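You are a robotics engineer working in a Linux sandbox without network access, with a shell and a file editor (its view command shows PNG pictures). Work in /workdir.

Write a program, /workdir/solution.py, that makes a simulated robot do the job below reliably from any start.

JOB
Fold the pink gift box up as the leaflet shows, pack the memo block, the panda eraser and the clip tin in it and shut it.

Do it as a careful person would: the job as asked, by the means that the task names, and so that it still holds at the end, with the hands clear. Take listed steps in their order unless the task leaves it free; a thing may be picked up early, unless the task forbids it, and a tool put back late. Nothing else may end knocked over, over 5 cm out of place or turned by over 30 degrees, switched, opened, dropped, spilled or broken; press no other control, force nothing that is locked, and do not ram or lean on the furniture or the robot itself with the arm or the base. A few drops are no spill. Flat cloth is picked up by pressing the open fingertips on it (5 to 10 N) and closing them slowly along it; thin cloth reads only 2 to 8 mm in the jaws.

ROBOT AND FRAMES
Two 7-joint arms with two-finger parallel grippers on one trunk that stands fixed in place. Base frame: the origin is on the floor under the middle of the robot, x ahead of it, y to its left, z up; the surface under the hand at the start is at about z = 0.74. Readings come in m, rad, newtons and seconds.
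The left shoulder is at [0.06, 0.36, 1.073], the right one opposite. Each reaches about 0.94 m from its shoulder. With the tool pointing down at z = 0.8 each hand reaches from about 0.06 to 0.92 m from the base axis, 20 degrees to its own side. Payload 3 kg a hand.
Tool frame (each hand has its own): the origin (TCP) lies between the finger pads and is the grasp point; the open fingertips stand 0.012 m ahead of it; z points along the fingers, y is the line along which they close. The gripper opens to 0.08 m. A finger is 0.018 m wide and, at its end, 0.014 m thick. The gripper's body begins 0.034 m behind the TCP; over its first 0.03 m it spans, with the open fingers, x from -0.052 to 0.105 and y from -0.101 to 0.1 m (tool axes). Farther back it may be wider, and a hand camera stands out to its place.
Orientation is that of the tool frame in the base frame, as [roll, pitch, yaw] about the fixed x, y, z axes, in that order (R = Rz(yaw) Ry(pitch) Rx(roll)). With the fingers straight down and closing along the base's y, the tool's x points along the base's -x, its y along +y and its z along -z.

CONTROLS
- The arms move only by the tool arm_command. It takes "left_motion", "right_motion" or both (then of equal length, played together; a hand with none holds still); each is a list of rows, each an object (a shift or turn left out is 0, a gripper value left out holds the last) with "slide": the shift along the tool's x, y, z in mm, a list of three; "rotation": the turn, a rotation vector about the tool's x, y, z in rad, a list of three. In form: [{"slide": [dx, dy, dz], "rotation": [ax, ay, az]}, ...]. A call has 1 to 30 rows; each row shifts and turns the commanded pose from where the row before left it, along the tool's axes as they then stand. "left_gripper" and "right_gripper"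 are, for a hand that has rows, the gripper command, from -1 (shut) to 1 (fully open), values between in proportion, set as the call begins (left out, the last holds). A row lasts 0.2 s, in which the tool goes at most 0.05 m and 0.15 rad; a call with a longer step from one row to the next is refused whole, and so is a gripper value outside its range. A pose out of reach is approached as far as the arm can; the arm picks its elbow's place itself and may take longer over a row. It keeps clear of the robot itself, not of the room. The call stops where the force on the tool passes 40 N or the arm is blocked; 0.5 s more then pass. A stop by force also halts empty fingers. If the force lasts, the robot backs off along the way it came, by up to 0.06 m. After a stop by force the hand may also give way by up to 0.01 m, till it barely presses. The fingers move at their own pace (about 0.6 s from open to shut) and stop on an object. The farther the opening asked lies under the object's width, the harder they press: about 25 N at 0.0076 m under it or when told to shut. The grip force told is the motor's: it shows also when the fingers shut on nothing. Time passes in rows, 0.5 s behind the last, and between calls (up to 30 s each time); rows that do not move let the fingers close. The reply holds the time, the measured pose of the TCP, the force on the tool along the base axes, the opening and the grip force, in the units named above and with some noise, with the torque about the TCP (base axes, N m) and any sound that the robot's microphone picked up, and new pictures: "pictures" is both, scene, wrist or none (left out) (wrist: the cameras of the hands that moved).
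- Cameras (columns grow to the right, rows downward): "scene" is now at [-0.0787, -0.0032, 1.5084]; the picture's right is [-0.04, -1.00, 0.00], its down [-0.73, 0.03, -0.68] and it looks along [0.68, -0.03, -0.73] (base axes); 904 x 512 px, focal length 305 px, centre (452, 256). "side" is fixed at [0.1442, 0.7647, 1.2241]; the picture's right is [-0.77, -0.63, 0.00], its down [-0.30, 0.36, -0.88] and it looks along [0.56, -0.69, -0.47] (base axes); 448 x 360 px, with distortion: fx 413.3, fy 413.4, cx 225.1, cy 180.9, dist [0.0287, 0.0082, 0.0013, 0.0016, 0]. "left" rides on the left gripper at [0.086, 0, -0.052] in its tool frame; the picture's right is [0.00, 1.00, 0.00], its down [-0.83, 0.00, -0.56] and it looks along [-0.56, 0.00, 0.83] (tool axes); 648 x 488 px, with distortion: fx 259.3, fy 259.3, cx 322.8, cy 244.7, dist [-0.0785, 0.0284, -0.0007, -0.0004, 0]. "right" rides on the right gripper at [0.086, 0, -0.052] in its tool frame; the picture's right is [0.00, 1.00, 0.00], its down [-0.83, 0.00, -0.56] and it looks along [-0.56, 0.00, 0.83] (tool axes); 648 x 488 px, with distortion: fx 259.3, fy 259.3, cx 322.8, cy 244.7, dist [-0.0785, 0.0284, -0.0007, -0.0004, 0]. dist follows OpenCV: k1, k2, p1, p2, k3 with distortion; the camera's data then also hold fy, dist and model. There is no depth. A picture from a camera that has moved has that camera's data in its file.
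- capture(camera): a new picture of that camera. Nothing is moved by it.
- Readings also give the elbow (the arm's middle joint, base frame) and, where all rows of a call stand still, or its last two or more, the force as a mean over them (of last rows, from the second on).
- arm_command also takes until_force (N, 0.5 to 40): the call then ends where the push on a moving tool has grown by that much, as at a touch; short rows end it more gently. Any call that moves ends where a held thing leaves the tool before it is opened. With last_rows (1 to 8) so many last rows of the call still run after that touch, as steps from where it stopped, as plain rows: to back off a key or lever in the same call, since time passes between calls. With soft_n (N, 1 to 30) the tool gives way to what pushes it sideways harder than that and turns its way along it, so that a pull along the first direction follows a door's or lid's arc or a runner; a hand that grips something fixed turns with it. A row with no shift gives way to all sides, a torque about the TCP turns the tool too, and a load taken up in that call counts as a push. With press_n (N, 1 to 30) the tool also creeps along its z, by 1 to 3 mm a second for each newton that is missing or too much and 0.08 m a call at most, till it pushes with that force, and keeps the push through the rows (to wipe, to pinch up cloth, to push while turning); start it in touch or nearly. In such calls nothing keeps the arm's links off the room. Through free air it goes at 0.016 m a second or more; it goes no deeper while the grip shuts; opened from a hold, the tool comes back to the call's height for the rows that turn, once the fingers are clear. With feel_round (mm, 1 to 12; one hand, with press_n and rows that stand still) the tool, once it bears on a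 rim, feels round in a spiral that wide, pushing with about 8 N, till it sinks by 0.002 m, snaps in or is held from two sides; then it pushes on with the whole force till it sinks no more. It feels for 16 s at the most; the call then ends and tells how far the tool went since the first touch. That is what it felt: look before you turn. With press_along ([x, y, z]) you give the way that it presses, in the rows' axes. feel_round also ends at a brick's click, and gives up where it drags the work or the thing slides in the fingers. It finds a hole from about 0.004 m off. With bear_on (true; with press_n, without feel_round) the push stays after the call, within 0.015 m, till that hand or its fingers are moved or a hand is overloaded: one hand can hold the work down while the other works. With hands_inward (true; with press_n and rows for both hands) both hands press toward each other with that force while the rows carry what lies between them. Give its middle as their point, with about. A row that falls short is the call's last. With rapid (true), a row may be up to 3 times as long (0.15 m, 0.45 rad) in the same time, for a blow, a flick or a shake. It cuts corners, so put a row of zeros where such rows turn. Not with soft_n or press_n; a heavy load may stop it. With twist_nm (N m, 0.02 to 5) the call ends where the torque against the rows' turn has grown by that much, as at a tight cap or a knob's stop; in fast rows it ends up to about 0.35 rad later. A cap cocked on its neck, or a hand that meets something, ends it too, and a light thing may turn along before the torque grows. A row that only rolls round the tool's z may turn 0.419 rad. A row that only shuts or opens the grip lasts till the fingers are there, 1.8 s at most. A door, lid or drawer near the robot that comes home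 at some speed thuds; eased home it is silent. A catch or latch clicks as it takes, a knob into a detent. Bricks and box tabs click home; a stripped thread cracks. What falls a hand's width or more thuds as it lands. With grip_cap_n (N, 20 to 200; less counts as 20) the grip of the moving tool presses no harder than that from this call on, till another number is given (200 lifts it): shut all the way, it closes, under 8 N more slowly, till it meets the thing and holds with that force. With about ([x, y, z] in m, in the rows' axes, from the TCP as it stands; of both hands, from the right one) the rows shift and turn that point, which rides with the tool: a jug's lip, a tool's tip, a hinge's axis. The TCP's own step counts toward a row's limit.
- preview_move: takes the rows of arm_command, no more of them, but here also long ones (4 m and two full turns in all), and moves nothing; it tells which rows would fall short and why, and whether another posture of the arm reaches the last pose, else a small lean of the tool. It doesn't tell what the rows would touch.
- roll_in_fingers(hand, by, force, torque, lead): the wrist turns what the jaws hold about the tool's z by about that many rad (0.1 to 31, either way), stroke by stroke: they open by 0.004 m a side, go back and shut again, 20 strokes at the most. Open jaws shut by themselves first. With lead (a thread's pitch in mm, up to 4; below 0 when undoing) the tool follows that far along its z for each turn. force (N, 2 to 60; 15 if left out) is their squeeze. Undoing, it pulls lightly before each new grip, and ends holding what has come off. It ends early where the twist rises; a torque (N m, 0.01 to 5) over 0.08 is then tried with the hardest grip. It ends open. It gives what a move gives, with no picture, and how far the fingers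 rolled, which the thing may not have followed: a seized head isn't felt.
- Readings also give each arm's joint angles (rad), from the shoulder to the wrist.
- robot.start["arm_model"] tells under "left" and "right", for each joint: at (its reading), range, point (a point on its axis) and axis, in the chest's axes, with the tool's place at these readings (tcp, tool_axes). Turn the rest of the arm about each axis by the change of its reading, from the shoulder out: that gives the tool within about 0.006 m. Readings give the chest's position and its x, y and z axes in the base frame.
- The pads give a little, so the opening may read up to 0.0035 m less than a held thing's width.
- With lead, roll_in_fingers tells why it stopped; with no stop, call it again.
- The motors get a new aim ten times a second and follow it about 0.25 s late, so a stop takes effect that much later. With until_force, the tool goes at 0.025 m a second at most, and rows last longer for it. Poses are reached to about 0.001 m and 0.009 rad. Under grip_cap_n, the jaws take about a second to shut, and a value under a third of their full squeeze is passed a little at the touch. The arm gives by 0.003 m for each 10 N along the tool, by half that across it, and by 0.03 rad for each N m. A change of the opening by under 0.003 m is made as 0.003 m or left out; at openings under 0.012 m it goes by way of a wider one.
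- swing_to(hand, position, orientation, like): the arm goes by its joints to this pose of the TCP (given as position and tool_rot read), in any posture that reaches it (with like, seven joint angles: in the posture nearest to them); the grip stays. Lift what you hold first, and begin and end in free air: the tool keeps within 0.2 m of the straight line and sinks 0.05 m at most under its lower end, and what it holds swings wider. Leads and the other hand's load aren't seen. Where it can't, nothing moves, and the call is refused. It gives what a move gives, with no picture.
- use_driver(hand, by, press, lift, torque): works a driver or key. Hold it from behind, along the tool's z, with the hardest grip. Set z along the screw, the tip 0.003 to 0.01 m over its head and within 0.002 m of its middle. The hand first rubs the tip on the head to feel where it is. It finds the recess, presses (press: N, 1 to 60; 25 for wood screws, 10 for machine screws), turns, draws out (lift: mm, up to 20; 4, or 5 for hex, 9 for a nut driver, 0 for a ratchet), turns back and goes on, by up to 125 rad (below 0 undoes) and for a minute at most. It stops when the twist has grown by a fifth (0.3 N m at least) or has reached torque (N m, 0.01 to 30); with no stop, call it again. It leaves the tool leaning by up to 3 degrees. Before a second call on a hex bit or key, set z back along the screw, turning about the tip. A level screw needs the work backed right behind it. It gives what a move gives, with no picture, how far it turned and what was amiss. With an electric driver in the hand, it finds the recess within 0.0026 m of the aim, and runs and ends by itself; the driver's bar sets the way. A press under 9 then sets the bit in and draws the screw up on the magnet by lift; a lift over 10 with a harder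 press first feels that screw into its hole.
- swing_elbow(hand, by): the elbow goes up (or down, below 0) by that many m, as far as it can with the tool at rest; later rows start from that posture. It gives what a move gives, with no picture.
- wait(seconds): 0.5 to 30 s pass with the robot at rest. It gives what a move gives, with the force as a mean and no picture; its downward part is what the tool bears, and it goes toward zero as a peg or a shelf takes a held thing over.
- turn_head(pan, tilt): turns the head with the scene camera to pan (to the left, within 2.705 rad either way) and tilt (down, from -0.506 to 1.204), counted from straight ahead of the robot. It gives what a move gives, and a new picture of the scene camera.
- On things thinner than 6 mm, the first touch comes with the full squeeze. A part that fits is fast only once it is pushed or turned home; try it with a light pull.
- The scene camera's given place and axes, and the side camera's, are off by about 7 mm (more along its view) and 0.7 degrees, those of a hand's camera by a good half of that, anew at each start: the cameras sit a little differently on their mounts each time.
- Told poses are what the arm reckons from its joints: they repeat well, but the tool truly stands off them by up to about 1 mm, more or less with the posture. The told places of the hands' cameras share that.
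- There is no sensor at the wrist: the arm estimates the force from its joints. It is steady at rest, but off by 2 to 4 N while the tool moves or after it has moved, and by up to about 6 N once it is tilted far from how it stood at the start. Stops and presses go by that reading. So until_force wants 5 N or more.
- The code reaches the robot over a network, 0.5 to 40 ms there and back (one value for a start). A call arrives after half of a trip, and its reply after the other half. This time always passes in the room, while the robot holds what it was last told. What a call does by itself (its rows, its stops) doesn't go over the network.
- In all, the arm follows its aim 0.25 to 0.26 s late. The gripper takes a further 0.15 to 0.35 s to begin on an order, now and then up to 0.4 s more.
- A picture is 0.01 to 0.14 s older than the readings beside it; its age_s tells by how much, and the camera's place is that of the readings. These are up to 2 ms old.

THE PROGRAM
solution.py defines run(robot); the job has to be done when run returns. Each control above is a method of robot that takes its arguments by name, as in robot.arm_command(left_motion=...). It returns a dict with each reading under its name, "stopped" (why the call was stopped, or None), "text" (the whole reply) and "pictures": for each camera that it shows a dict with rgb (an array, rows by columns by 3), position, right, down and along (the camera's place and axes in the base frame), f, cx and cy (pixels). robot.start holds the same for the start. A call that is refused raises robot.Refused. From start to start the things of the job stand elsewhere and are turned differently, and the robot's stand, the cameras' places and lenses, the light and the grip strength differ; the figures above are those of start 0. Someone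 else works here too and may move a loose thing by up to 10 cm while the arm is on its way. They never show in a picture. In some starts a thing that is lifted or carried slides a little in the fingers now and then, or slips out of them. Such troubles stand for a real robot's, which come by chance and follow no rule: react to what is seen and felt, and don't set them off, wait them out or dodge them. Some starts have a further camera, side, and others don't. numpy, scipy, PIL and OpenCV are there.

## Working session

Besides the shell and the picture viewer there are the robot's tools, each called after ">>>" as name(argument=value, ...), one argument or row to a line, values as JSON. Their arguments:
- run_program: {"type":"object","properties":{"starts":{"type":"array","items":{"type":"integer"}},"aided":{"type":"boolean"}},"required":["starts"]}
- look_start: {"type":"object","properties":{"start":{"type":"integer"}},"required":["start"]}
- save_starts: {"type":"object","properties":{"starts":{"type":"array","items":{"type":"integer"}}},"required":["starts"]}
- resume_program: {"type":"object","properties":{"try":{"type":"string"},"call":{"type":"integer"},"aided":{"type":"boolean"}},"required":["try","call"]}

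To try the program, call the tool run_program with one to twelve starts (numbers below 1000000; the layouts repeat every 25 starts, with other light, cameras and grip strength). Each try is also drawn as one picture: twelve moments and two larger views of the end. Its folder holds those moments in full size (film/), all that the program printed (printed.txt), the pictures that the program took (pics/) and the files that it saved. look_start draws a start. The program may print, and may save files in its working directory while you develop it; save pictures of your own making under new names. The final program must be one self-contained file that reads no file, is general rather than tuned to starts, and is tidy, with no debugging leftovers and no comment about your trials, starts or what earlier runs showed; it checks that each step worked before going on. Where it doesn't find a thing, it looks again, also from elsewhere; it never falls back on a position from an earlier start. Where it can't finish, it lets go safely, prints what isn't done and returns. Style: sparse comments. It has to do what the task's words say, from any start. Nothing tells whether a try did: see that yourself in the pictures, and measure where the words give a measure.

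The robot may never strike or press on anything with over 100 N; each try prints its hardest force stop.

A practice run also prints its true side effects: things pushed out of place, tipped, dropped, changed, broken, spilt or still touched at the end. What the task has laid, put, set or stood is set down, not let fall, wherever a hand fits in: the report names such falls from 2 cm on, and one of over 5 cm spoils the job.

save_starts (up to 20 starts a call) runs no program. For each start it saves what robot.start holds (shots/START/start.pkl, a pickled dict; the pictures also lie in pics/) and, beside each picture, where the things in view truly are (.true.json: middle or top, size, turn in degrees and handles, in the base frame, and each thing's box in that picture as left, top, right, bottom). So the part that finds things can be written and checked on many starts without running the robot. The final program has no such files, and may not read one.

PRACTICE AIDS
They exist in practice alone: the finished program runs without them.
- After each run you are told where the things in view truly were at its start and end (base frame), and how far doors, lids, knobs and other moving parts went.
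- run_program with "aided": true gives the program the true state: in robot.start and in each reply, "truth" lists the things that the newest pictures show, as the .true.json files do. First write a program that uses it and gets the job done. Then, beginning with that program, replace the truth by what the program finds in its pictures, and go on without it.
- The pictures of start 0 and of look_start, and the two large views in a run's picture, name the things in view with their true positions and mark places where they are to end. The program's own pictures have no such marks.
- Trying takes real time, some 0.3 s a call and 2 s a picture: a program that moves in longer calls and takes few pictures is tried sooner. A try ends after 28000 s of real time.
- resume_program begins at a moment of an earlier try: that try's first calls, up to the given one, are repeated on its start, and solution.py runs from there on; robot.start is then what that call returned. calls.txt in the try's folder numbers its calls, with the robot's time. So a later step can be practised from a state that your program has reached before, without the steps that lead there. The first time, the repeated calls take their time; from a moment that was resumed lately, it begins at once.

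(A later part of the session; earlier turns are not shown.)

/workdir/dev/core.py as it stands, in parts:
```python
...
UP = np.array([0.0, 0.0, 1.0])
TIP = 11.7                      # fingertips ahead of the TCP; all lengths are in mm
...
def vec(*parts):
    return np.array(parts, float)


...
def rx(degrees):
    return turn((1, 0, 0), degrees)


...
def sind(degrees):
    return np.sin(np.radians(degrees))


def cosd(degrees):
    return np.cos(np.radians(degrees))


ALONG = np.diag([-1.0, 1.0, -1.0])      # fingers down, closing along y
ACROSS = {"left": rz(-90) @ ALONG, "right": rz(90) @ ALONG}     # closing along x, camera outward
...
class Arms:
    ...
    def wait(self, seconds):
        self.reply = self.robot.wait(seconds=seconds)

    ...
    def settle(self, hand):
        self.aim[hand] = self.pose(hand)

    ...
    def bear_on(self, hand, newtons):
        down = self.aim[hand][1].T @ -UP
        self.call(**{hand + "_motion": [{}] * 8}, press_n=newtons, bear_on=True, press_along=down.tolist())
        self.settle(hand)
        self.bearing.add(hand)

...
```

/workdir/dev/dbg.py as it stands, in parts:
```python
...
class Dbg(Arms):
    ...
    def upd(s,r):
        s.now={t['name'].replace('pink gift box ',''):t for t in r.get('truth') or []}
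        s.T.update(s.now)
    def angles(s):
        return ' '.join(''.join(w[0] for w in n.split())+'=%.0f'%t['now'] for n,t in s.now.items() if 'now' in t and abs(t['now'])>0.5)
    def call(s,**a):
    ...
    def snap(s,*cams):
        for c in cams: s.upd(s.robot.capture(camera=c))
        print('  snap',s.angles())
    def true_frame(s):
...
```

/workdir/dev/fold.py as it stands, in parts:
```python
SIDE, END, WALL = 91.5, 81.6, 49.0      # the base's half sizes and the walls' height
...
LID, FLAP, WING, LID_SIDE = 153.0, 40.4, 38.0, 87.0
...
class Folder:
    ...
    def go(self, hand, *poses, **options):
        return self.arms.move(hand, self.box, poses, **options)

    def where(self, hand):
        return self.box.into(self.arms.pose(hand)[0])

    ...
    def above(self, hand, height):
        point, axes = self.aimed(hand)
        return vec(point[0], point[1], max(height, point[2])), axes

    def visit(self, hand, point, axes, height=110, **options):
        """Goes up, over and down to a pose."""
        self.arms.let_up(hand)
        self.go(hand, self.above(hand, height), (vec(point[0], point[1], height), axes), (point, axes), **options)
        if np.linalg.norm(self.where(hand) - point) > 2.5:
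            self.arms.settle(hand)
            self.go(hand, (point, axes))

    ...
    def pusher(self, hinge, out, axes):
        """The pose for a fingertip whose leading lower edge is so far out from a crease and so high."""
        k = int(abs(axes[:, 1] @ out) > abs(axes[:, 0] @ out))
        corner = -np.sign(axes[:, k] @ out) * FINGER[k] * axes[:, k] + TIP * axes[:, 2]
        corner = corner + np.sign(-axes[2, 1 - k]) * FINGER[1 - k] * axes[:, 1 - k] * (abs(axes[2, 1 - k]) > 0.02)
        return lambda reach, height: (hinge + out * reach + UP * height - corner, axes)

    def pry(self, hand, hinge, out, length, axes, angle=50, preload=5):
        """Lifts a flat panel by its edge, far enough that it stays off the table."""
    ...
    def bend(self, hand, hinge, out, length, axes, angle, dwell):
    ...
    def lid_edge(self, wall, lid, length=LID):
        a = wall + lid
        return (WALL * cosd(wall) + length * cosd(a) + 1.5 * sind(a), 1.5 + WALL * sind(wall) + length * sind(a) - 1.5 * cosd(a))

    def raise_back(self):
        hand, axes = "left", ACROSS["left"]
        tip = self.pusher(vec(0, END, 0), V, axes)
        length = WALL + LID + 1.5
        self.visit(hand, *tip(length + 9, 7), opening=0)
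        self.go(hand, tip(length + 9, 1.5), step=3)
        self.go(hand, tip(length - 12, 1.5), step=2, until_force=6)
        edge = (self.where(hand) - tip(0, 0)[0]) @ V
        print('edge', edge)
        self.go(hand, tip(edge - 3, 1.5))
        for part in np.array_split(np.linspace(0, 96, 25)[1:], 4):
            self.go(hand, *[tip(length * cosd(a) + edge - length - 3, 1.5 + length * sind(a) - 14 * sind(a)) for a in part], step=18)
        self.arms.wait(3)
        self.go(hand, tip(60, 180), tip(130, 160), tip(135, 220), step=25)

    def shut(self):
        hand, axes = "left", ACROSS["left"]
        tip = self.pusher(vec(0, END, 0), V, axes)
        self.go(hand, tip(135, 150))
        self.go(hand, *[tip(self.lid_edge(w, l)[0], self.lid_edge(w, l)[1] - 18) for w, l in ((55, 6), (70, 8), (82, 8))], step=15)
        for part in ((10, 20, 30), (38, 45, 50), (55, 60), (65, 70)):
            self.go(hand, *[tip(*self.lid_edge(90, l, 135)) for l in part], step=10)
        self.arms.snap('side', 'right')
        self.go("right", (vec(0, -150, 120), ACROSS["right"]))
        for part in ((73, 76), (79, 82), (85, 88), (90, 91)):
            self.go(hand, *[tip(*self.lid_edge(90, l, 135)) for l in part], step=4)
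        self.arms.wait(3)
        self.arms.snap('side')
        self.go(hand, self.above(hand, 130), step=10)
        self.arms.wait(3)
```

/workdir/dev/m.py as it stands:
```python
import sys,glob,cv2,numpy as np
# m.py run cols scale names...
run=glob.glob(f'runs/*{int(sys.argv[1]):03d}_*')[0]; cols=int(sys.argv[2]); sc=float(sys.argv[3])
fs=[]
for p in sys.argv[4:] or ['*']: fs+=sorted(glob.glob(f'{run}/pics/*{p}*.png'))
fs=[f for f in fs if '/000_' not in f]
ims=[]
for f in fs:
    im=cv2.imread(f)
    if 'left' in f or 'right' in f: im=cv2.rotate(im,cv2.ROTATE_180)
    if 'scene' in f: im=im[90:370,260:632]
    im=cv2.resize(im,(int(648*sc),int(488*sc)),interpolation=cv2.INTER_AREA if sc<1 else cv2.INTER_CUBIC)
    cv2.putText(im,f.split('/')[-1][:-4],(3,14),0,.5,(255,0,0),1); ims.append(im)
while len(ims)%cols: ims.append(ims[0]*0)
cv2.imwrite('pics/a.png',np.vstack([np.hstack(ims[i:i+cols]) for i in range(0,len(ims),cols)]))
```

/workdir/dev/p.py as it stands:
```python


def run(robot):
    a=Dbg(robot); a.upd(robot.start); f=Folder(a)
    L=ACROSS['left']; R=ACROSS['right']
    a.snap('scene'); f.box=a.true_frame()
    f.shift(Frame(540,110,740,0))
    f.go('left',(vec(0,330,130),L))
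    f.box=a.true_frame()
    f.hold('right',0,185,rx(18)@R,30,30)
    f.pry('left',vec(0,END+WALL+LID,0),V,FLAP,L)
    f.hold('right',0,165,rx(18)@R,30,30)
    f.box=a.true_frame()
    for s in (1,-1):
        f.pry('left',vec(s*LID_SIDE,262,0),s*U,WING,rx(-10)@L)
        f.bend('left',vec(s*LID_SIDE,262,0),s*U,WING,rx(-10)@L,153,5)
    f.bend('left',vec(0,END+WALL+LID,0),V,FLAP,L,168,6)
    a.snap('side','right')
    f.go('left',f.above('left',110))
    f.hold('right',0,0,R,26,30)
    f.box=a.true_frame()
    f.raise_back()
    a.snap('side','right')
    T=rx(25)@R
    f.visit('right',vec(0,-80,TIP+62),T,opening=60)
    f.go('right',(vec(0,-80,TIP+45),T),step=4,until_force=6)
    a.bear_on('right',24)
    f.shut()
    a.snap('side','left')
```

>>> resume_program(
  try="027_start0",
  call=146,
  aided=true,
)

```text
start 0: the program ran to its end; ended at 449 s after 102 calls; force stops 3, the hardest at 44 N; side effects: none; picture: runs/028_start0/film.png
truly, at the start (base frame, m): pink gift box middle [0.591, 0.111, 0.741], turned -13.0 degrees; memo block middle [0.663, -0.159, 0.753], turned 112.0 degrees; pink gift box inside top [0.591, 0.113, 0.743], turned -13.0 degrees; panda eraser middle [0.587, -0.185, 0.752], turned 103.0 degrees; clip tin middle [0.746, -0.131, 0.753], turned 109.0 degrees; pink gift box left side middle [0.478, 0.136, 0.741], turned to 0.0 degrees (shut 90.0, open 0.0); pink gift box left back ear middle [0.501, 0.239, 0.741], turned to 0.0 degrees (shut 90.0, open 0.0); blue present tray middle [0.67, -0.157, 0.746], turned 19.0 degrees; pink gift box back wall middle [0.614, 0.215, 0.741], turned to -0.0 degrees (shut 90.0, open 0.0); pink gift box left front ear middle [0.454, 0.031, 0.741], turned to -0.0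 degrees (shut 90.0, open 0.0); pink gift box front wall middle [0.568, 0.007, 0.741], turned to -0.0 degrees (shut 90.0, open 0.0); pink gift box left lid wing middle [0.533, 0.339, 0.741], turned to 0.0 degrees (shut 90.0, open 0.0); pink gift box wall top middle [0.562, -0.02, 0.741], turned to -0.0 degrees (shut 90.0, open 0.0); pink gift box inner wall middle [0.556, -0.047, 0.741], turned to 0.0 degrees (shut 90.0, open 0.0); pink gift box lid middle [0.636, 0.313, 0.741], turned to 0.0 degrees (shut 90.0, open 0.0); pink gift box right side middle [0.704, 0.086, 0.741], turned to 0.0 degrees (shut 90.0, open 0.0)
truly, at the end (base frame, m): pink gift box middle [0.548, 0.116, 0.741], turned 1.0 degrees; memo block middle [0.663, -0.159, 0.753], turned 112.0 degrees; pink gift box inside top [0.548, 0.117, 0.743], turned 1.0 degrees; panda eraser middle [0.587, -0.185, 0.752], turned 103.0 degrees; clip tin middle [0.746, -0.131, 0.753], turned 109.0 degrees; pink gift box wall top middle [0.548, 0.037, 0.791], turned to 80.6 degrees (shut 90.0, open 0.0); pink gift box front wall middle [0.548, 0.034, 0.766], turned to 89.5 degrees (shut 90.0, open 0.0); pink gift box inner wall middle [0.548, 0.041, 0.767], turned to 98.5 degrees (shut 90.0, open 0.0); pink gift box left front ear middle [0.486, 0.037, 0.766], turned to 89.6 degrees (shut 90.0, open 0.0); pink gift box right front ear middle [0.611, 0.038, 0.767], turned to 89.7 degrees (shut 90.0, open 0.0); pink gift box right side middle [0.64, 0.117, 0.766], turned to 88.7 degrees (shut 90.0, open 0.0); pink gift box left side middle [0.456, 0.115, 0.766], turned to 89.1 degrees (shut 90.0, open 0.0); pink gift box right back ear middle [0.611, 0.194, 0.767], turned to 91.0 degrees (shut 90.0, open 0.0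); pink gift box left back ear middle [0.482, 0.193, 0.766], turned to 91.3 degrees (shut 90.0, open 0.0); pink gift box back wall middle [0.546, 0.222, 0.742], turned to 0.0 degrees (shut 90.0, open 0.0); blue present tray middle [0.67, -0.157, 0.746], turned 19.0 degrees
truly, parts that move: pink gift box left side turns from 90 (shut) to 0 (open) degrees: 0 at the start, 0 to 91.6 on the way, 89.1 at the end; pink gift box left back ear turns from 90 (shut) to 0 (open) degrees: 0 at the start, 0 to 91.5 on the way, 91.3 at the end; pink gift box back wall turns from 90 (shut) to 0 (open) degrees: -0 at the start, -7 to 1.3 on the way, 0 at the end; pink gift box left front ear turns from 90 (shut) to 0 (open) degrees: -0 at the start, -0 to 133.7 on the way, 89.6 at the end; pink gift box front wall turns from 90 (shut) to 0 (open) degrees: -0 at the start, -0 to 100.3 on the way, 89.5 at the end; pink gift box left lid wing turns from 90 (shut) to 0 (open) degrees: 0 at the start, -0.4 to 151.9 on the way, 88.4 at the end; pink gift box wall top turns from 90 (shut) to 0 (open) degrees: -0 at the start, -0 to 100.7 on the way, 80.6 at the end; pink gift box inner wall turns from 90 (shut) to 0 (open) degrees: 0 at the start, 0 to 109.1 on the way, 98.5 at the end
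80 iw=99 fw=90 ls=89 rs=89 lbe=91 rbe=91 llw=88 rlw=88 
71 l [  0.4 224.2 162.1]   F [ 0  1 -1] w0/20N | [0 1 1] 0  wt=80 iw=99 fw=90 ls=89 rs=89 llw=88 rlw=88 lbe=91 rbe=91 
72 l [ -0.   98.1 196.7]   F [ 1  2 -1] w0/20N | [0 1 1] 0  wt=80 iw=99 fw=90 ls=89 rs=89 lbe=91 rbe=91 llw=88 rlw=88 
73 l [ -0.3  24.4 179.7]   F [1 2 0] w0/19N | [0 1 1] 0  wt=80 iw=99 fw=90 ls=89 rs=89 lbe=91 rbe=91 llw=88 
74 l [  0.  -12.3 150. ]   F [0 2 0] w0/19N | [0 1 1] 0  wt=80 iw=99 fw=90 ls=89 rs=89 lbe=91 rbe=91 llw=88 
75 l [ -0.8 -25.9 131.2]   F [-1  2 -2] w0/20N | [0 1 1] 0  wt=80 iw=99 fw=90 ls=89 rs=89 lbe=91 rbe=91 llw=88 
76 l [  0.7 -35.4 115.3] e[0.7 0.7 5.5]  F [-3  4 12] w0/20N | [0 1 3] 0 1 wt=81 iw=98 fw=90 ls=89 rs=89 lbe=91 rbe=91 bw=-1 llw=88 
  snap wt=81 iw=98 fw=90 ls=89 rs=89 lbe=91 rbe=91 bw=-1 llw=88
77 r [ -0.9 -82.1  68.6] e[-0.3 -3.5  3.5]  F [  4  -3 -21] w60 | [1 1 1] 0  wt=81 iw=98 fw=90 ls=89 rs=89 lbe=91 rbe=91 llw=88 
78 r [  -3.9 -108.4   81.9] e[ -3.9  41.6 -38.1] ea13 F [ 0  0 -1] w60 | [1 1 1] 0  wt=81 fw=90 iw=98 ls=89 rs=89 lbe=91 rbe=91 llw=88 stopped in row 3 (right hand): the force on the tool passed its limit at 40 N (the readings are from after the stop) (hand on the other arm); the commanded pose is now the measured one
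79 l [  1.3 -47.  118.9] e[ 1.3 -6.7 22.6] ea4 F [-2  7 13] w0/20N | [1 1 1] 0  wt=81 fw=90 iw=98 rs=89 ls=89 rbe=91 lbe=91 rlw=88 
80 l [  2.5 -50.8 111.5] e[ 2.5 -7.6 29. ] ea5 F [-6 10 28] w0/20N | [1 1 1] 0  wt=81 fw=90 iw=98 rs=89 ls=89 rbe=91 lbe=91 rlw=88 
81 l [  2.7 -53.7 106. ] e[ 2.7 -9.1 37.6] ea6 F [2 1 0] w10 | [1 1 1] 0  wt=81 fw=90 iw=98 rs=89 ls=89 rbe=91 lbe=91 rlw=88 stopped in row 4 (left hand): the force on the tool passed its limit at 42 N (the readings are from after the stop) (hand on the other arm); the commanded pose is now the measured one
82 l [  2.7 -51.7  87.8] e[ 2.7 -7.  26.5] ea4 F [-1  1  3] w0 | [1 1 1] 0  wt=81 fw=90 iw=98 rs=89 ls=89 rbe=91 lbe=91 rlw=88 stopped in row 11 (right hand): the force on the tool passed its limit at 44 N (the readings are from after the stop) (hand on the other arm); the commanded pose is now the measured one
  wait wt=81 fw=90 iw=98 rs=89 ls=89 rbe=91 lbe=91 rlw=88
  snap wt=81 fw=90 iw=98 rs=89 ls=89 rbe=91 lbe=91 rlw=88
83 l [  3.2 -50.7 129.9]   F [0 1 0] w0 | [1 1 1] 0  wt=81 fw=90 iw=98 rs=89 ls=89 rbe=91 lbe=91 rlw=88 
  wait wt=81 fw=90 iw=98 rs=89 ls=89 rbe=91 lbe=91 rlw=88
  snap wt=81 fw=90 iw=98 lfe=90 rfe=90 rs=89 ls=89 rbe=91 lbe=91
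```

```bash
cd /workdir; sed -e 's/ \(wt\|iw\|fw\|lfe\|rfe\|lbe\|rbe\|ls\|rs\)=[-0-9]*//g' runs/028_start0/printed.txt | cut -c1-200 | sed -n 1,92p; python dev/m.py 28 3 0.8
```

```text
  snap
frame [567.2 180.1] -4.7 6 t=279
1 r [ -0.8 -78.5  40.5]   F [ 0 -1  0] w30 | [0 0 2] -0  
2 r [ -0.8 -78.5  40.5]   F [ 0 -1  1] w9/25N | [0 0 2] -0  
3 r [ -16.  -150.4   40.7]   F [-1  1  1] w9/25N | [-21 -72   2] 5  
4 r [ -15.9 -150.4   40.7]   F [-1  0  1] w30 | [-21 -72   2] 5  
5 r [ -15.6 -150.2  111. ]   F [ 0 -1 -2] w30 | [-21 -72   2] 5  
6 l [-48.6 255.8 130.3]   F [ 1  1 -1] w80 | [-21 -72   2] 5  
frame [539.7 109.9] 0.1 4 t=289
7 r [ -1.6 184.7  24.4] e[-1.6 -0.3  0.7]  F [ 0 -1  0] w30 | [0 0 2] -0  
8 r [ -1.  185.3  16.9] e[-1.   0.3  8.2]  F [ 0 -1  0] w30 | [0 1 2] -0  TOUCH
9 r [  0.  186.7  16.2]   F [-8 -9 31] w31 | [1 2 1] -0  
10 l [  0.5 338.3  19.4]   F [0 0 0] w0/20N | [2 2 2] -0  
11 l [ -0.3 338.1  12.3] e[-0.3 -1.6  6.6]  F [0 2 1] w0/20N | [2 2 2] -0  TOUCH
12 l [  0.4 340.1  12.8]   F [-1  1  1] w0/19N | [2 2 2] -0  
13 l [  0.3 335.9  12.6] e[ 0.3 15.2 -0.2]  F [-1  3  1] w0/20N | [2 2 2] -0  TOUCH
edge at 43.6 low 0.6
14 l [ -0.1 335.7  12.4] e[-0.1  4.8  1.1]  F [-1 13  1] w0/21N | [2 2 2] -0  
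15 l [  0.1 329.1  23.6]   F [ 0  1 -1] w0/20N | [2 2 2] -0  lf=1 
16 l [  0.8 324.7  34.5]   F [ 1  1 -2] w0/20N | [2 2 2] -0  lf=1 
17 l [ -0.1 317.   42.9]   F [ 0  2 -2] w0/20N | [2 2 2] -0  lf=1 
  wait lf=1
18 l [  0.4 341.3  33.6]   F [-1  1 -1] w0/19N | [2 2 2] -0  lf=1 
19 r [ -1.6 184.8  21.5] e[-1.6 -1.9  5.3]  F [ 1 -1  0] w30 | [2 2 2] -0  lf=1 
20 r [  0.8 166.4  25. ]   F [ 0 -1  2] w30 | [2 2 2] -0  lf=1 
21 r [  0.9 165.4  16.6] e[0.9 0.4 7.9]  F [0 0 2] w30 | [2 2 1] -0  lf=1 TOUCH
22 r [  2.  166.9  16.2]   F [-6 -6 29] w30 | [3 4 2] -0  lf=1 
frame [543.3 113.5] 0.3 6 t=319
23 l [145.8 255.8  19.9]   F [0 0 0] w0/19N | [0 0 2] -0  lf=1 
24 l [145.3 256.4  13.6] e[-0.2  0.9  6.6]  F [1 2 1] w0/20N | [0 0 2] -0  lf=1 TOUCH
25 l [145.8 254.8  13.9]   F [1 1 0] w0/20N | [0 0 2] -0  lf=1 
26 l [141.  255.2  14.6] e[14.5 -0.2  0.5]  F [ 2  2 -2] w0/20N | [0 0 2] -0  rlw=1 lf=1 TOUCH
edge at 40.5 low 0.6
27 l [139.3 256.3  13.8] e[3.3 0.9 1.2]  F [11  2  0] w0/19N | [1 0 2] 1  lf=1 
28 l [137.1 256.7  24.2] e[ 2.7  1.3 -0.3]  F [10  4 -3] w0/19N | [1 0 2] 1  rlw=15 lf=1 
29 l [132.4 256.5  35. ] e[2.7 1.  0.5]  F [10  4  0] w0/19N | [1 1 2] 1  rlw=32 lf=1 
30 l [125.  256.6  44.1] e[2.6 1.1 1.4]  F [10  5  1] w0/20N | [1 1 2] 1  rlw=49 lf=1 
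  wait rlw=49 lf=1
31 l [145.4 254.6  32.7]   F [1 1 0] w0/20N | [1 1 2] 1  rlw=23 lf=1 
32 l [143.8 254.5  14.9]   F [ 1  0 -1] w0/19N | [1 1 2] 1  rlw=23 lf=1 
33 l [104.6 254.6  41.4]   F [ 4  0 -4] w0/20N | [1 1 2] 1  rlw=83 lf=1 
34 l [ 73.3 254.8  30.2]   F [5 0 1] w0/20N | [2 1 2] 1  rlw=150 lf=1 
  wait rlw=151 lf=1
35 l [121.7 254.5  41.2]   F [ 1  2 -1] w0/20N | [2 1 2] 1  rlw=88 lf=1 
36 l [-147.2  255.7   20.4] e[-1.7  0.3  0.4]  F [ 0  1 -1] w0/19N | [2 1 2] 1  rlw=88 lf=1 
37 l [-147.1  255.9    7.5] e[-1.6  0.5  0.5]  F [2 1 0] w0/20N | [2 1 2] 1  rlw=88 lf=1 
38 l [-145.1  255.4    7.3]   F [1 1 0] w0/20N | [2 1 2] 1  rlw=88 lf=1 
39 l [-142.4  255.2    7.5] e[-15.9  -0.2  -0.5]  F [ 2  2 -1] w0/19N | [2 1 2] 1  rlw=88 lf=1 TOUCH
edge at 41.9 low -5.5
40 l [-140.4  255.9    6.2] e[-3.   0.4 -0.3]  F [-6  6  0] w0/20N | [2 1 2] 1  rlw=88 lf=1 
41 l [-138.4  256.    16.8] e[-2.6  0.5 -1.6]  F [-7  5 -5] w0/20N | [3 1 2] 1  llw=14 rlw=88 lf=1 
42 l [-134.1  256.1   27.3] e[-2.9  0.6 -1.1]  F [-7  5 -2] w0/20N | [3 1 2] 1  llw=30 rlw=88 lf=1 
43 l [-126.7  256.1   36.7] e[-2.9  0.7  0.1]  F [-9  4  2] w0/19N | [3 1 2] 1  llw=47 rlw=88 lf=1 
  wait llw=47 rlw=88 lf=1
44 l [-146.3  256.1   34.2]   F [ 1  2 -1] w0/20N | [3 1 2] 1  llw=22 rlw=88 lf=1 
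45 l [-144.1  255.3   16.1]   F [0 1 0] w0/19N | [3 1 2] 1  llw=22 rlw=88 lf=1 
46 l [-105.7  256.7   42.2]   F [-3  4 -2] w0/20N | [3 1 2] 1  llw=82 rlw=88 lf=1 
47 l [-73.8 256.3  29.7]   F [-4  4  1] w0/19N | [3 1 2] 1  llw=151 lf=1 rlw=88 
  wait llw=152 lf=1 rlw=88
48 l [-122.7  255.7   42.4]   F [ 0  0 -1] w0/19N | [3 1 2] 1  llw=88 rlw=88 lf=1 
49 l [  0.9 339.3  15.8]   F [-1  1  0] w0/20N | [3 1 2] 1  lf=1 rlw=88 llw=88 
50 l [  0.6 291.6  44.8]   F [ 1  1 -1] w0/19N | [3 1 2] 1  rlw=88 llw=88 
51 l [ -0.2 258.7  21.6]   F [ 1  2 -1] w0/19N | [3 1 2] 1  llw=88 rlw=88 
  wait llw=88 rlw=88
52 l [  0.6 314.7  43.6]   F [1 1 0] w0/20N | [3 1 2] 1  rlw=88 llw=88 
  snap rlw=88 llw=88
53 l [ -0.5 314.2 109.5]   F [ 0  2 -1] w0/19N | [3 1 2] 1  rlw=88 llw=88 
54 r [ -2.6 161.6  20.4] e[-1.8 -1.7  4.2]  F [ 0 -2  0] w30 | [3 0 2] 1  llw=88 rlw=88 
55 r [ 0.6  0.5 24.2]   F [ 0 -1  1] w30 | [3 0 2] 1  llw=88 rlw=88 
56 r [ 0.   0.4 15.2] e[0.  0.4 6.5]  F [-1  0  0] w30 | [3 1 1] 1  llw=88 rlw=88 TOUCH
57 r [ 1.1  1.8 15.2]   F [-9 -6 27] w30 | [4 1 1] 1  llw=88 rlw=88 
frame [546.5 115.3] 0.7 7 t=398
58 l [ -0.6 302.   18.2]   F [1 1 0] w0/20N | [0 0 1] 0  llw=88 rlw=88 
59 l [ -0.2 302.7  15.3] e[-0.2 -0.1  2.1]  F [1 1 5] w0/20N | [0 0 1] 0  llw=88 rlw=88 
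60 l [ -0.2 301.2  15.1] e[-0.2 19.4  1.9]  F [1 0 1] w0/20N | [0 0 1] 0  llw=88 rlw=88 TOUCH
edge 210.86086560558203
61 l [ -0.2 301.2  15. ] e[-0.2  3.   1.8]  F [0 4 8] w0/20N | [0 0 1] 0  llw=88 rlw=88 
62 l [ -0.4 281.3  88.4] e[-0.4  0.7 -1.9]  F [2 1 0] w0/20N | [0 0 1] 0  llw=88 rlw=88 
63 l [ -0.1 231.7 151.7] e[-0.1  0.8 -2.3]  F [0 3 0] w0/20N | [0 1 1] 0  llw=88 rlw=88 
64 l [ -0.6 158.3 191.1] e[-0.6  0.7 -2.3]  F [-1  1 -3] w0/19N | [0 1 1] 0  llw=88 rlw=88 
65 l [ -0.5  95.3 200.1] e[-0.5 21.9 -1.6]  F [0 0 0] w0/20N | [0 1 1] 0  llw=88 rlw=88 left hand out of reach, approached as far as the arm can: row 5 (row 5: the arm would meet the other arm; short 
  wait llw=88 rlw=88
66 l [  0.7 225.2 232.4]   F [ 1  1 -1] w0/20N | [0 1 1] 0  llw=88 rlw=88 
  snap llw=88 rlw=88
67 r [-2.6 -1.7 26.1] e[-0.4 -1.8 10.9]  F [0 0 0] w30 | [0 1 1] 0  llw=88 rlw=88 
68 r [ -0.6 -79.5  74.4]   F [0 0 0] w60 | [0 1 1] 0  llw=88 rlw=88 
69 r [ -0.7 -79.3  65.7] e[-0.7  0.7  9. ]  F [ 1 -1  0] w60 | [0 1 1] 0  llw=88 rlw=88 TOUCH
70 r [ -0.5 -78.6  65.1]   F [-5 -2 24] w60 | [0 1 1] 0  llw=88 rlw=88 
71 l [  0.4 224.2 162.1]   F [ 0  1 -1] w0/20N | [0 1 1] 0  llw=88 rlw=88 
72 l [ -0.   98.1 196.7]   F [ 1  2 -1] w0/20N | [0 1 1] 0  llw=88 rlw=88 
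73 l [ -0.3  24.4 179.7]   F [1 2 0] w0/19N | [0 1 1] 0  llw=88 
74 l [  0.  -12.3 150. ]   F [0 2 0] w0/19N | [0 1 1] 0  llw=88 
```

View /workdir/pics/a.png

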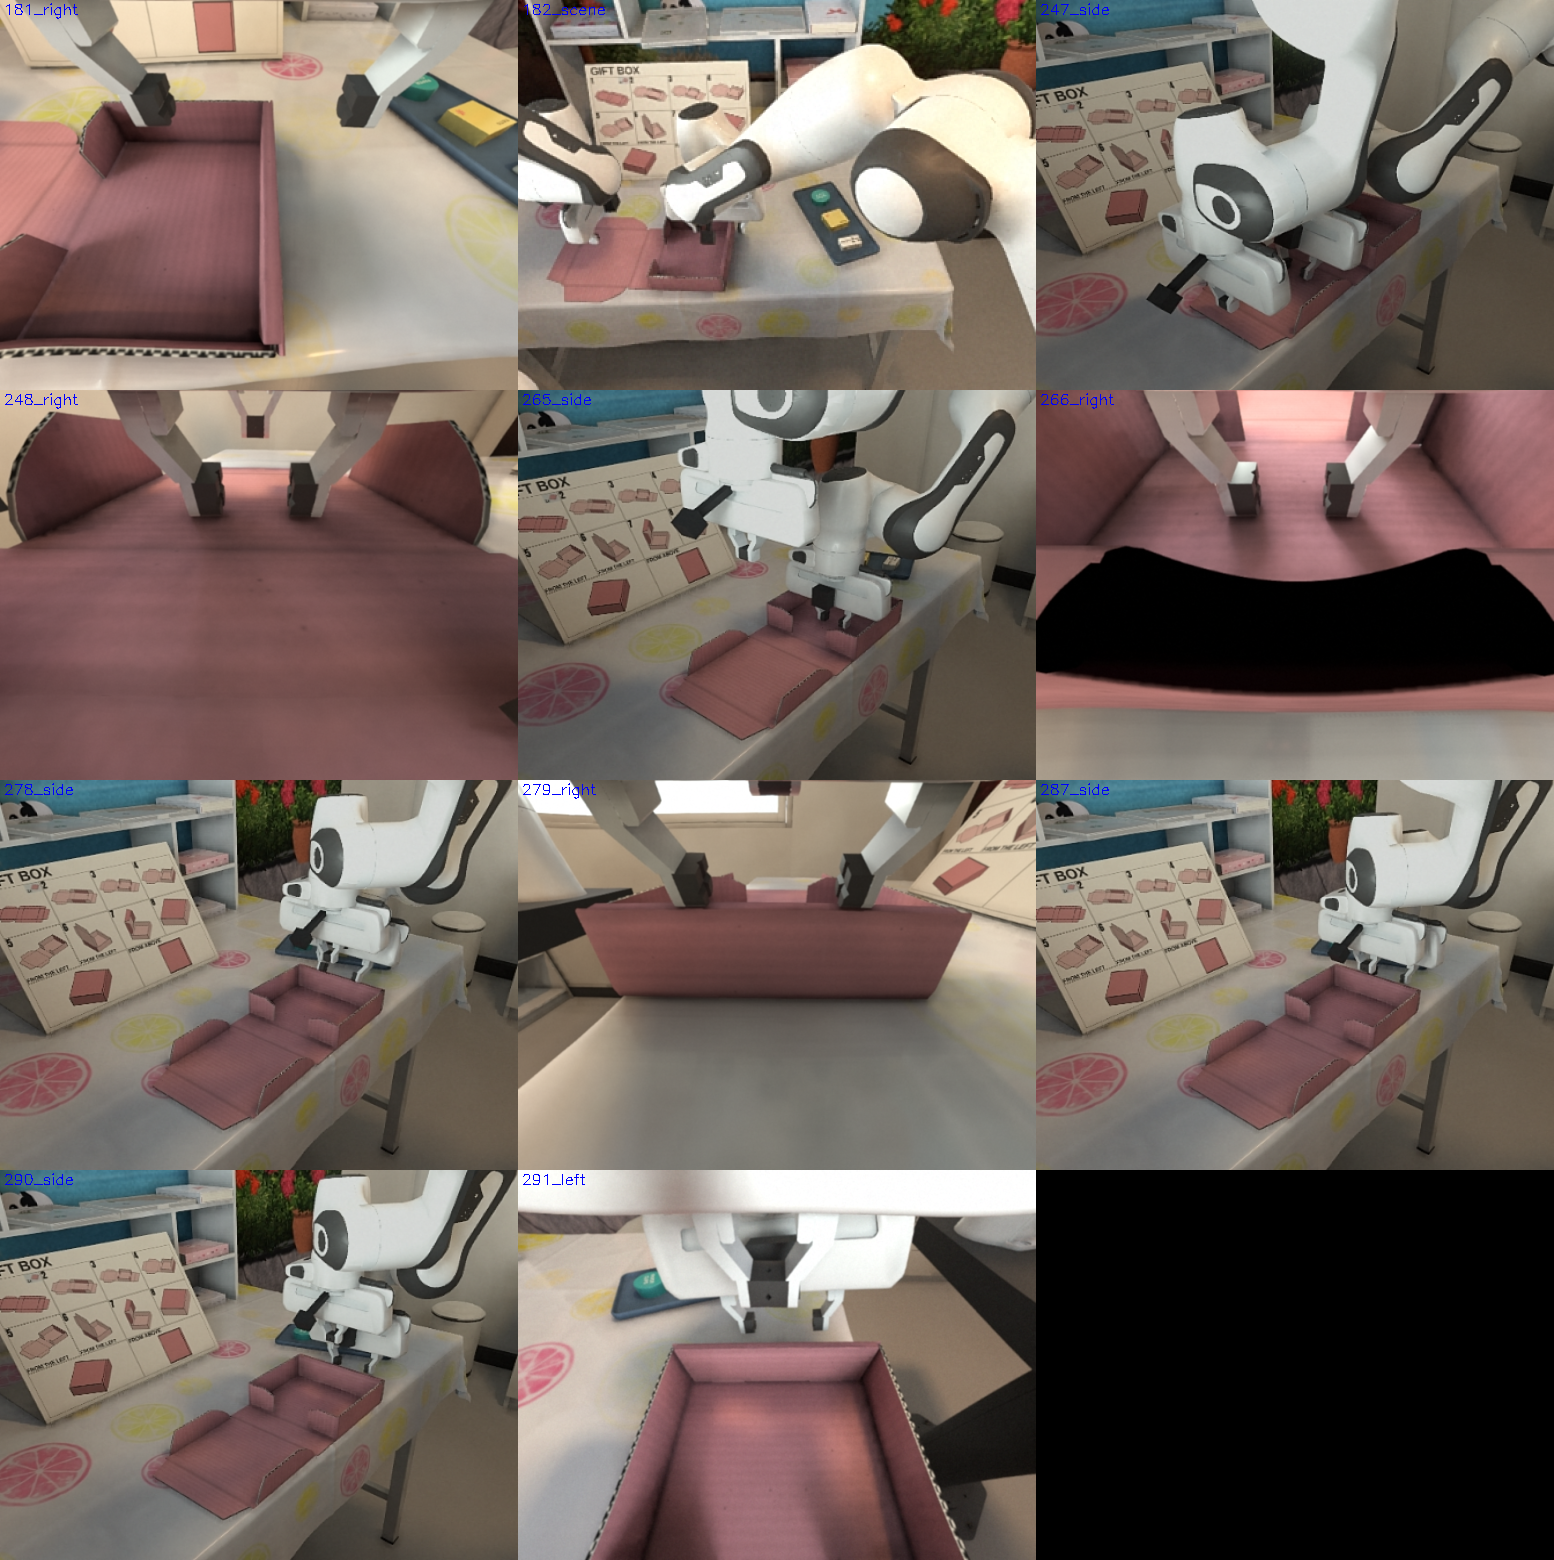

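```bash
cd /workdir && sed -n 196,203p runs/028_start0/calls.txt | tr '\n' ';' && python - <<'E'
s=open('dev/fold.py').read()
i=s.index("    def raise_back(")
s=s[:i]+'''    def raise_back(self):
        hand, axes = "left", ALONG
        tip = self.pusher(vec(0, END, 0), V, axes)
        length = WALL + LID + 1.5
        self.visit(hand, *tip(length + 9, 7), opening=0)
        self.go(hand, tip(length + 9, 1.5), step=3)
        self.go(hand, tip(length - 12, 1.5), step=2, until_force=6)
        edge = (self.where(hand) - tip(0, 0)[0]) @ V
        print('edge', edge)
        self.go(hand, tip(edge - 3, 1.5))
        for part in np.array_split(np.linspace(0, 96, 25)[1:], 4):
            self.go(hand, *[self.pusher(vec(0, END, 0), V, rx(-a / 4) @ axes)(
                length * cosd(a) + edge - length - 3, 1.5 + (length - 14) * sind(a)) for a in part], step=18)
        self.arms.wait(3)
        tip = self.pusher(vec(0, END, 0), V, rx(-24) @ axes)
        self.go(hand, tip(60, 180), tip(130, 160), tip(135, 220), step=25)

    def shut(self):
        hand, axes = "left", rx(-25) @ ACROSS["left"]
        tip = self.pusher(vec(0, END, 0), V, axes)
        self.go(hand, tip(135, 220), tip(135, 150))
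        self.go(hand, *[tip(*self.lid_edge(w, l, 135)) for w, l in ((55, 6), (70, 8), (82, 8))], step=15)
        for part in ((10, 20, 30), (38, 45, 50), (55, 60), (65, 68)):
            self.go(hand, *[tip(*self.lid_edge(90, l, 135 - l / 4)) for l in part], step=10)
        self.arms.snap('side', 'right')
        self.go("right", (vec(0, -130, 100), rx(35) @ ACROSS["right"]))
        for part in ((71, 74), (77, 80), (83, 86), (89, 91)):
            self.go(hand, *[tip(*self.lid_edge(90, l, 118)) for l in part], step=4)
        self.arms.wait(3)
        self.arms.snap('side')
        self.go(hand, self.above(hand, 150), step=10)
        self.arms.wait(3)
'''
open('dev/fold.py','w').write(s)
open('dev/p.py','w').write('''

def run(robot):
    a=Dbg(robot); a.upd(robot.start); f=Folder(a); a.bearing.add('right')
    L=ACROSS['left']; R=ACROSS['right']
    f.box=a.true_frame()
    f.go('left',(f.where('left')+20*UP,rx(-10)@L)); a.settle('left')
    f.pry('left',vec(50,END+WALL+LID,0),V,FLAP,ALONG)
    f.bend('left',vec(0,END+WALL+LID,0),V,FLAP,L,170,6)
    f.go('left',f.above('left',110))
    T=rx(35)@R
    f.visit('right',vec(0,-86,TIP+66),T,opening=60)
    f.go('right',(vec(0,-86,TIP+45),T),step=4,until_force=6)
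    a.bear_on('right',28)
    f.box=a.true_frame()
    f.raise_back()
    a.snap('side')
    f.shut()
    a.snap('side','right')
''')
d=open('dev/dbg.py').read()
d=d.replace("if 'now' in t and abs(t['now'])>0.5)","if 'now' in t and abs(t['now'])>0.5 and s.changed(n,t['now']))")
d=d.replace("    def angles(s):","""    last={}
    def changed(s,n,v):
        if abs(s.last.get(n,0)-v)<0.7: return False
        s.last[n]=v; return True
    def angles(s):""").replace("if 'now' in t and abs(t['now'])>0.5 and","if 'now' in t and")
open('dev/dbg.py','w').write(d)
E
cat dev/core.py dev/dbg.py dev/fold.py dev/p.py > solution.py
```

```text
196 363.3 s arm_command;197 365.9 s arm_command;198 368.1 s arm_command;199 373.6 s wait;200 374.9 s arm_command;201 377.4 s arm_command;202 379.9 s arm_command;203 382.2 s arm_command;
```

>>> resume_program(
  try="028_start0",
  call=200,
  aided=true,
)

```text
start 0: the program ran to its end; ended at 471 s after 52 calls; force stops 0; side effects: none; picture: runs/029_start0/film.png
truly, at the start (base frame, m): pink gift box middle [0.591, 0.111, 0.741], turned -13.0 degrees; memo block middle [0.663, -0.159, 0.753], turned 112.0 degrees; pink gift box inside top [0.591, 0.113, 0.743], turned -13.0 degrees; panda eraser middle [0.587, -0.185, 0.752], turned 103.0 degrees; clip tin middle [0.746, -0.131, 0.753], turned 109.0 degrees; pink gift box left side middle [0.478, 0.136, 0.741], turned to 0.0 degrees (shut 90.0, open 0.0); pink gift box left back ear middle [0.501, 0.239, 0.741], turned to 0.0 degrees (shut 90.0, open 0.0); blue present tray middle [0.67, -0.157, 0.746], turned 19.0 degrees; pink gift box back wall middle [0.614, 0.215, 0.741], turned to -0.0 degrees (shut 90.0, open 0.0); pink gift box left front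 ear middle [0.454, 0.031, 0.741], turned to -0.0 degrees (shut 90.0, open 0.0); pink gift box front wall middle [0.568, 0.007, 0.741], turned to -0.0 degrees (shut 90.0, open 0.0); pink gift box left lid wing middle [0.533, 0.339, 0.741], turned to 0.0 degrees (shut 90.0, open 0.0); pink gift box wall top middle [0.562, -0.02, 0.741], turned to -0.0 degrees (shut 90.0, open 0.0); pink gift box inner wall middle [0.556, -0.047, 0.741], turned to 0.0 degrees (shut 90.0, open 0.0); pink gift box lid middle [0.636, 0.313, 0.741], turned to 0.0 degrees (shut 90.0, open 0.0); pink gift box right side middle [0.704, 0.086, 0.741], turned to 0.0 degrees (shut 90.0, open 0.0)
truly, at the end (base frame, m): pink gift box middle [0.546, 0.115, 0.742], turned 1.0 degrees; memo block middle [0.663, -0.159, 0.753], turned 112.0 degrees; pink gift box inside top [0.546, 0.116, 0.743], turned 1.0 degrees; panda eraser middle [0.587, -0.185, 0.752], turned 103.0 degrees; clip tin middle [0.746, -0.131, 0.753], turned 109.0 degrees; pink gift box wall top middle [0.548, 0.036, 0.791], turned to 80.7 degrees (shut 90.0, open 0.0); pink gift box front wall middle [0.548, 0.033, 0.766], turned to 89.5 degrees (shut 90.0, open 0.0); pink gift box inner wall middle [0.547, 0.04, 0.767], turned to 98.4 degrees (shut 90.0, open 0.0); pink gift box left front ear middle [0.485, 0.035, 0.767], turned to 89.6 degrees (shut 90.0, open 0.0); pink gift box right front ear middle [0.61, 0.037, 0.767], turned to 89.6 degrees (shut 90.0, open 0.0); pink gift box left side middle [0.454, 0.113, 0.766], turned to 88.8 degrees (shut 90.0, open 0.0); pink gift box right side middle [0.638, 0.116, 0.766], turned to 88.8 degrees (shut 90.0, open 0.0); pink gift box left back ear middle [0.481, 0.191, 0.767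], turned to 91.3 degrees (shut 90.0, open 0.0); pink gift box right back ear middle [0.61, 0.193, 0.767], turned to 91.0 degrees (shut 90.0, open 0.0); pink gift box back wall middle [0.545, 0.221, 0.742], turned to -0.4 degrees (shut 90.0, open 0.0); blue present tray middle [0.67, -0.157, 0.746], turned 19.0 degrees
truly, parts that move: pink gift box left side turns from 90 (shut) to 0 (open) degrees: 0 at the start, 0 to 88.8 on the way, 88.8 at the end; pink gift box left back ear turns from 90 (shut) to 0 (open) degrees: 0 at the start, 0 to 91.5 on the way, 91.3 at the end; pink gift box back wall turns from 90 (shut) to 0 (open) degrees: -0 at the start, -0.7 to -0 on the way, -0.4 at the end; pink gift box left front ear turns from 90 (shut) to 0 (open) degrees: -0 at the start, -0 to 90.8 on the way, 89.6 at the end; pink gift box front wall turns from 90 (shut) to 0 (open) degrees: -0 at the start, -0 to 90.5 on the way, 89.5 at the end; pink gift box left lid wing turns from 90 (shut) to 0 (open) degrees: 0 at the start, -0.4 to 151.9 on the way, 88.3 at the end; pink gift box wall top turns from 90 (shut) to 0 (open) degrees: -0 at the start, -0 to 80.7 on the way, 80.7 at the end; pink gift box inner wall turns from 90 (shut) to 0 (open) degrees: 0 at the start, 0 to 100 on the way, 98.4 at the end
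7 -3] w0/20N | [0 0 2] -1  lf=17 
8 l [ 50.1 329.8  34.7] e[0.1 3.3 0.3]  F [4 8 0] w0/19N | [0 0 2] -1  lf=34 
9 l [ 50.3 321.3  44.2] e[0.3 2.6 1.1]  F [0 7 2] w0/20N | [0 0 2] -1  lf=52 
  wait lf=54
10 l [ 50.  345.2  33.9]   F [1 2 0] w0/19N | [0 0 2] -1  lf=25 
11 l [ -0.1 338.2  15.1]   F [ 0  0 -1] w0/19N | [0 0 2] -1   
12 l [ -0.2 291.3  45.4]   F [1 4 0] w0/20N | [0 0 2] -1  lf=95 
13 l [  0.3 258.6  21.5]   F [2 4 1] w0/19N | [0 0 2] -1  lf=170 
  wait 
14 l [  0.6 313.9  42.9]   F [0 2 0] w0/20N | [0 0 2] -1  lf=100 
15 l [  0.6 313.2 110.7]   F [ 1  1 -1] w0/20N | [0 0 2] -1   
16 r [ -4.4 160.5  20.5] e[-4.  -3.   4.3]  F [0 0 0] w30 | [-1 -1  2] 0   
17 r [  0.7 -86.2  77.4]   F [ 1  0 -1] w60 | [-1 -1  2] 0  fw=90 rfe=90 lfe=90 
18 r [  0.6 -85.6  63.4] e[0.6 0.4 6.7]  F [1 0 0] w60 | [-1 -1  2] 0   TOUCH
19 r [  0.9 -84.9  63.2]   F [-6 -3 29] w60 | [-1 -1  2] 0  fw=90 rfe=91 lfe=91 
frame [545.3 114.1] 0.6 4 t=419
20 l [  0.7 306.6  19.2]   F [1 0 0] w0/19N | [1 0 2] 0   
21 l [  0.7 307.4  13.9]   F [ 1  1 -1] w0/20N | [1 1 2] 0   
22 l [  0.9 297.9  13.6] e[ 0.9 11.3  0.4]  F [2 3 0] w0/19N | [1 0 2] 0  lf=109 TOUCH
edge 202.7578274133667
23 l [  0.6 297.5  13.7] e[0.6 2.6 0.5]  F [ 1  8 -1] w0/19N | [1 0 2] 0   
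24 l [  0.  280.8  89.7] e[0.  2.4 0.9]  F [2 8 0] w0/20N | [1 0 1] 0  lf=105 l=16 
25 l [ -0.1 230.1 151.1]   F [ 0  3 -2] w0/19N | [1 0 2] 0 1 lf=101 l=42 
26 l [  0.5 157.1 188.7]   F [ 0  0 -2] w0/20N | [1 0 2] 0  l=12 lf=100 
27 l [ -0.1  73.8 194.9]   F [ 2  0 -1] w0/20N | [1 0 2] 0  bw=-1 
  wait 
28 l [  0.  233.8 225.2]   F [ 0  0 -2] w0/19N | [1 0 2] 0   
  snap 
29 l [ -0.7 229.3 158.2]   F [1 1 0] w0/20N | [1 1 2] 0   
30 l [  0.3 103.  192.7]   F [ 1  1 -2] w0/20N | [1 1 2] 0   
31 l [  0.4  31.4 169.7]   F [ 1  2 -1] w0/21N | [1 1 2] 0   
32 l [ -0.4   1.3 137.8]   F [0 0 0] w0/20N | [1 1 2] 0   
33 l [  0.   -8.4 119.3]   F [-1  2  0] w0/20N | [1 1 2] 0   
34 l [ -0.  -14.3 104.2]   F [-1  1 -2] w0/20N | [1 1 2] 0   
  snap 
35 r [  1.3 -85.4  76.8] e[-0.  -1.  13.6]  F [1 0 0] w60 | [1 1 2] 0  fw=90 rfe=90 lfe=90 
36 r [  -0.6 -129.1   99.5]   F [ 1  0 -1] w60 | [1 1 2] 0   
37 l [ -0.6 -18.6  91.7]   F [-1  1 -1] w0/20N | [1 1 2] 0   
38 l [ -0.9 -21.6  79.3]   F [ 0  1 -1] w0/20N | [1 1 2] 0   
39 l [  0.1 -22.9  67.7]   F [ 1  0 -2] w0/20N | [1 1 2] 0   
40 l [ -0.5 -23.8  57.2]   F [ 1  0 -1] w0/19N | [1 1 2] 0   
  wait 
  snap 
41 l [ -1.  -23.7 149.9]   F [ 1  2 -1] w0/20N | [1 1 2] 0   
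  wait 
  snap
```

```bash
cd /workdir && grep -n "" runs/029_start0/calls.txt | sed -n 219,224p | tr '\n' ';' && python - <<'E'
s=open('dev/fold.py').read()
i=s.index("        for part in np.array_split(np.linspace(0, 96, 25)")
j=s.index("    def shut(")
s=s[:i]+'''        for part in np.array_split(np.linspace(0, 96, 25)[1:], 6):
            radius = np.interp(part, (28, 60), (length - 2, length - 16))
            self.go(hand, *[self.pusher(vec(0, END, 0), V, rx(-min(a, 32)) @ axes)(
                r * cosd(a) + edge - length - 1, 1.5 + r * sind(a)) for a, r in zip(part, radius)], step=18)
        self.arms.wait(3)
        tip = self.pusher(vec(0, END, 0), V, rx(-32) @ axes)
        self.go(hand, tip(60, 180), tip(130, 160), tip(135, 220), step=25)

'''+s[j:]
open('dev/fold.py','w').write(s)
open('dev/p.py','w').write('''

def run(robot):
    a=Dbg(robot); a.upd(robot.start); f=Folder(a); a.bearing.add('right')
    f.box=a.true_frame()
    f.raise_back()
    a.snap('side')
    f.shut()
    a.snap('side','right')
''')
E
cat dev/core.py dev/dbg.py dev/fold.py dev/p.py > solution.py
```

```text
219:219 415.5 s arm_command;220:220 417.2 s arm_command;221:221 419.3 s arm_command;222:222 423.6 s arm_command;223:223 424.5 s arm_command;224:224 426.5 s arm_command;
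```

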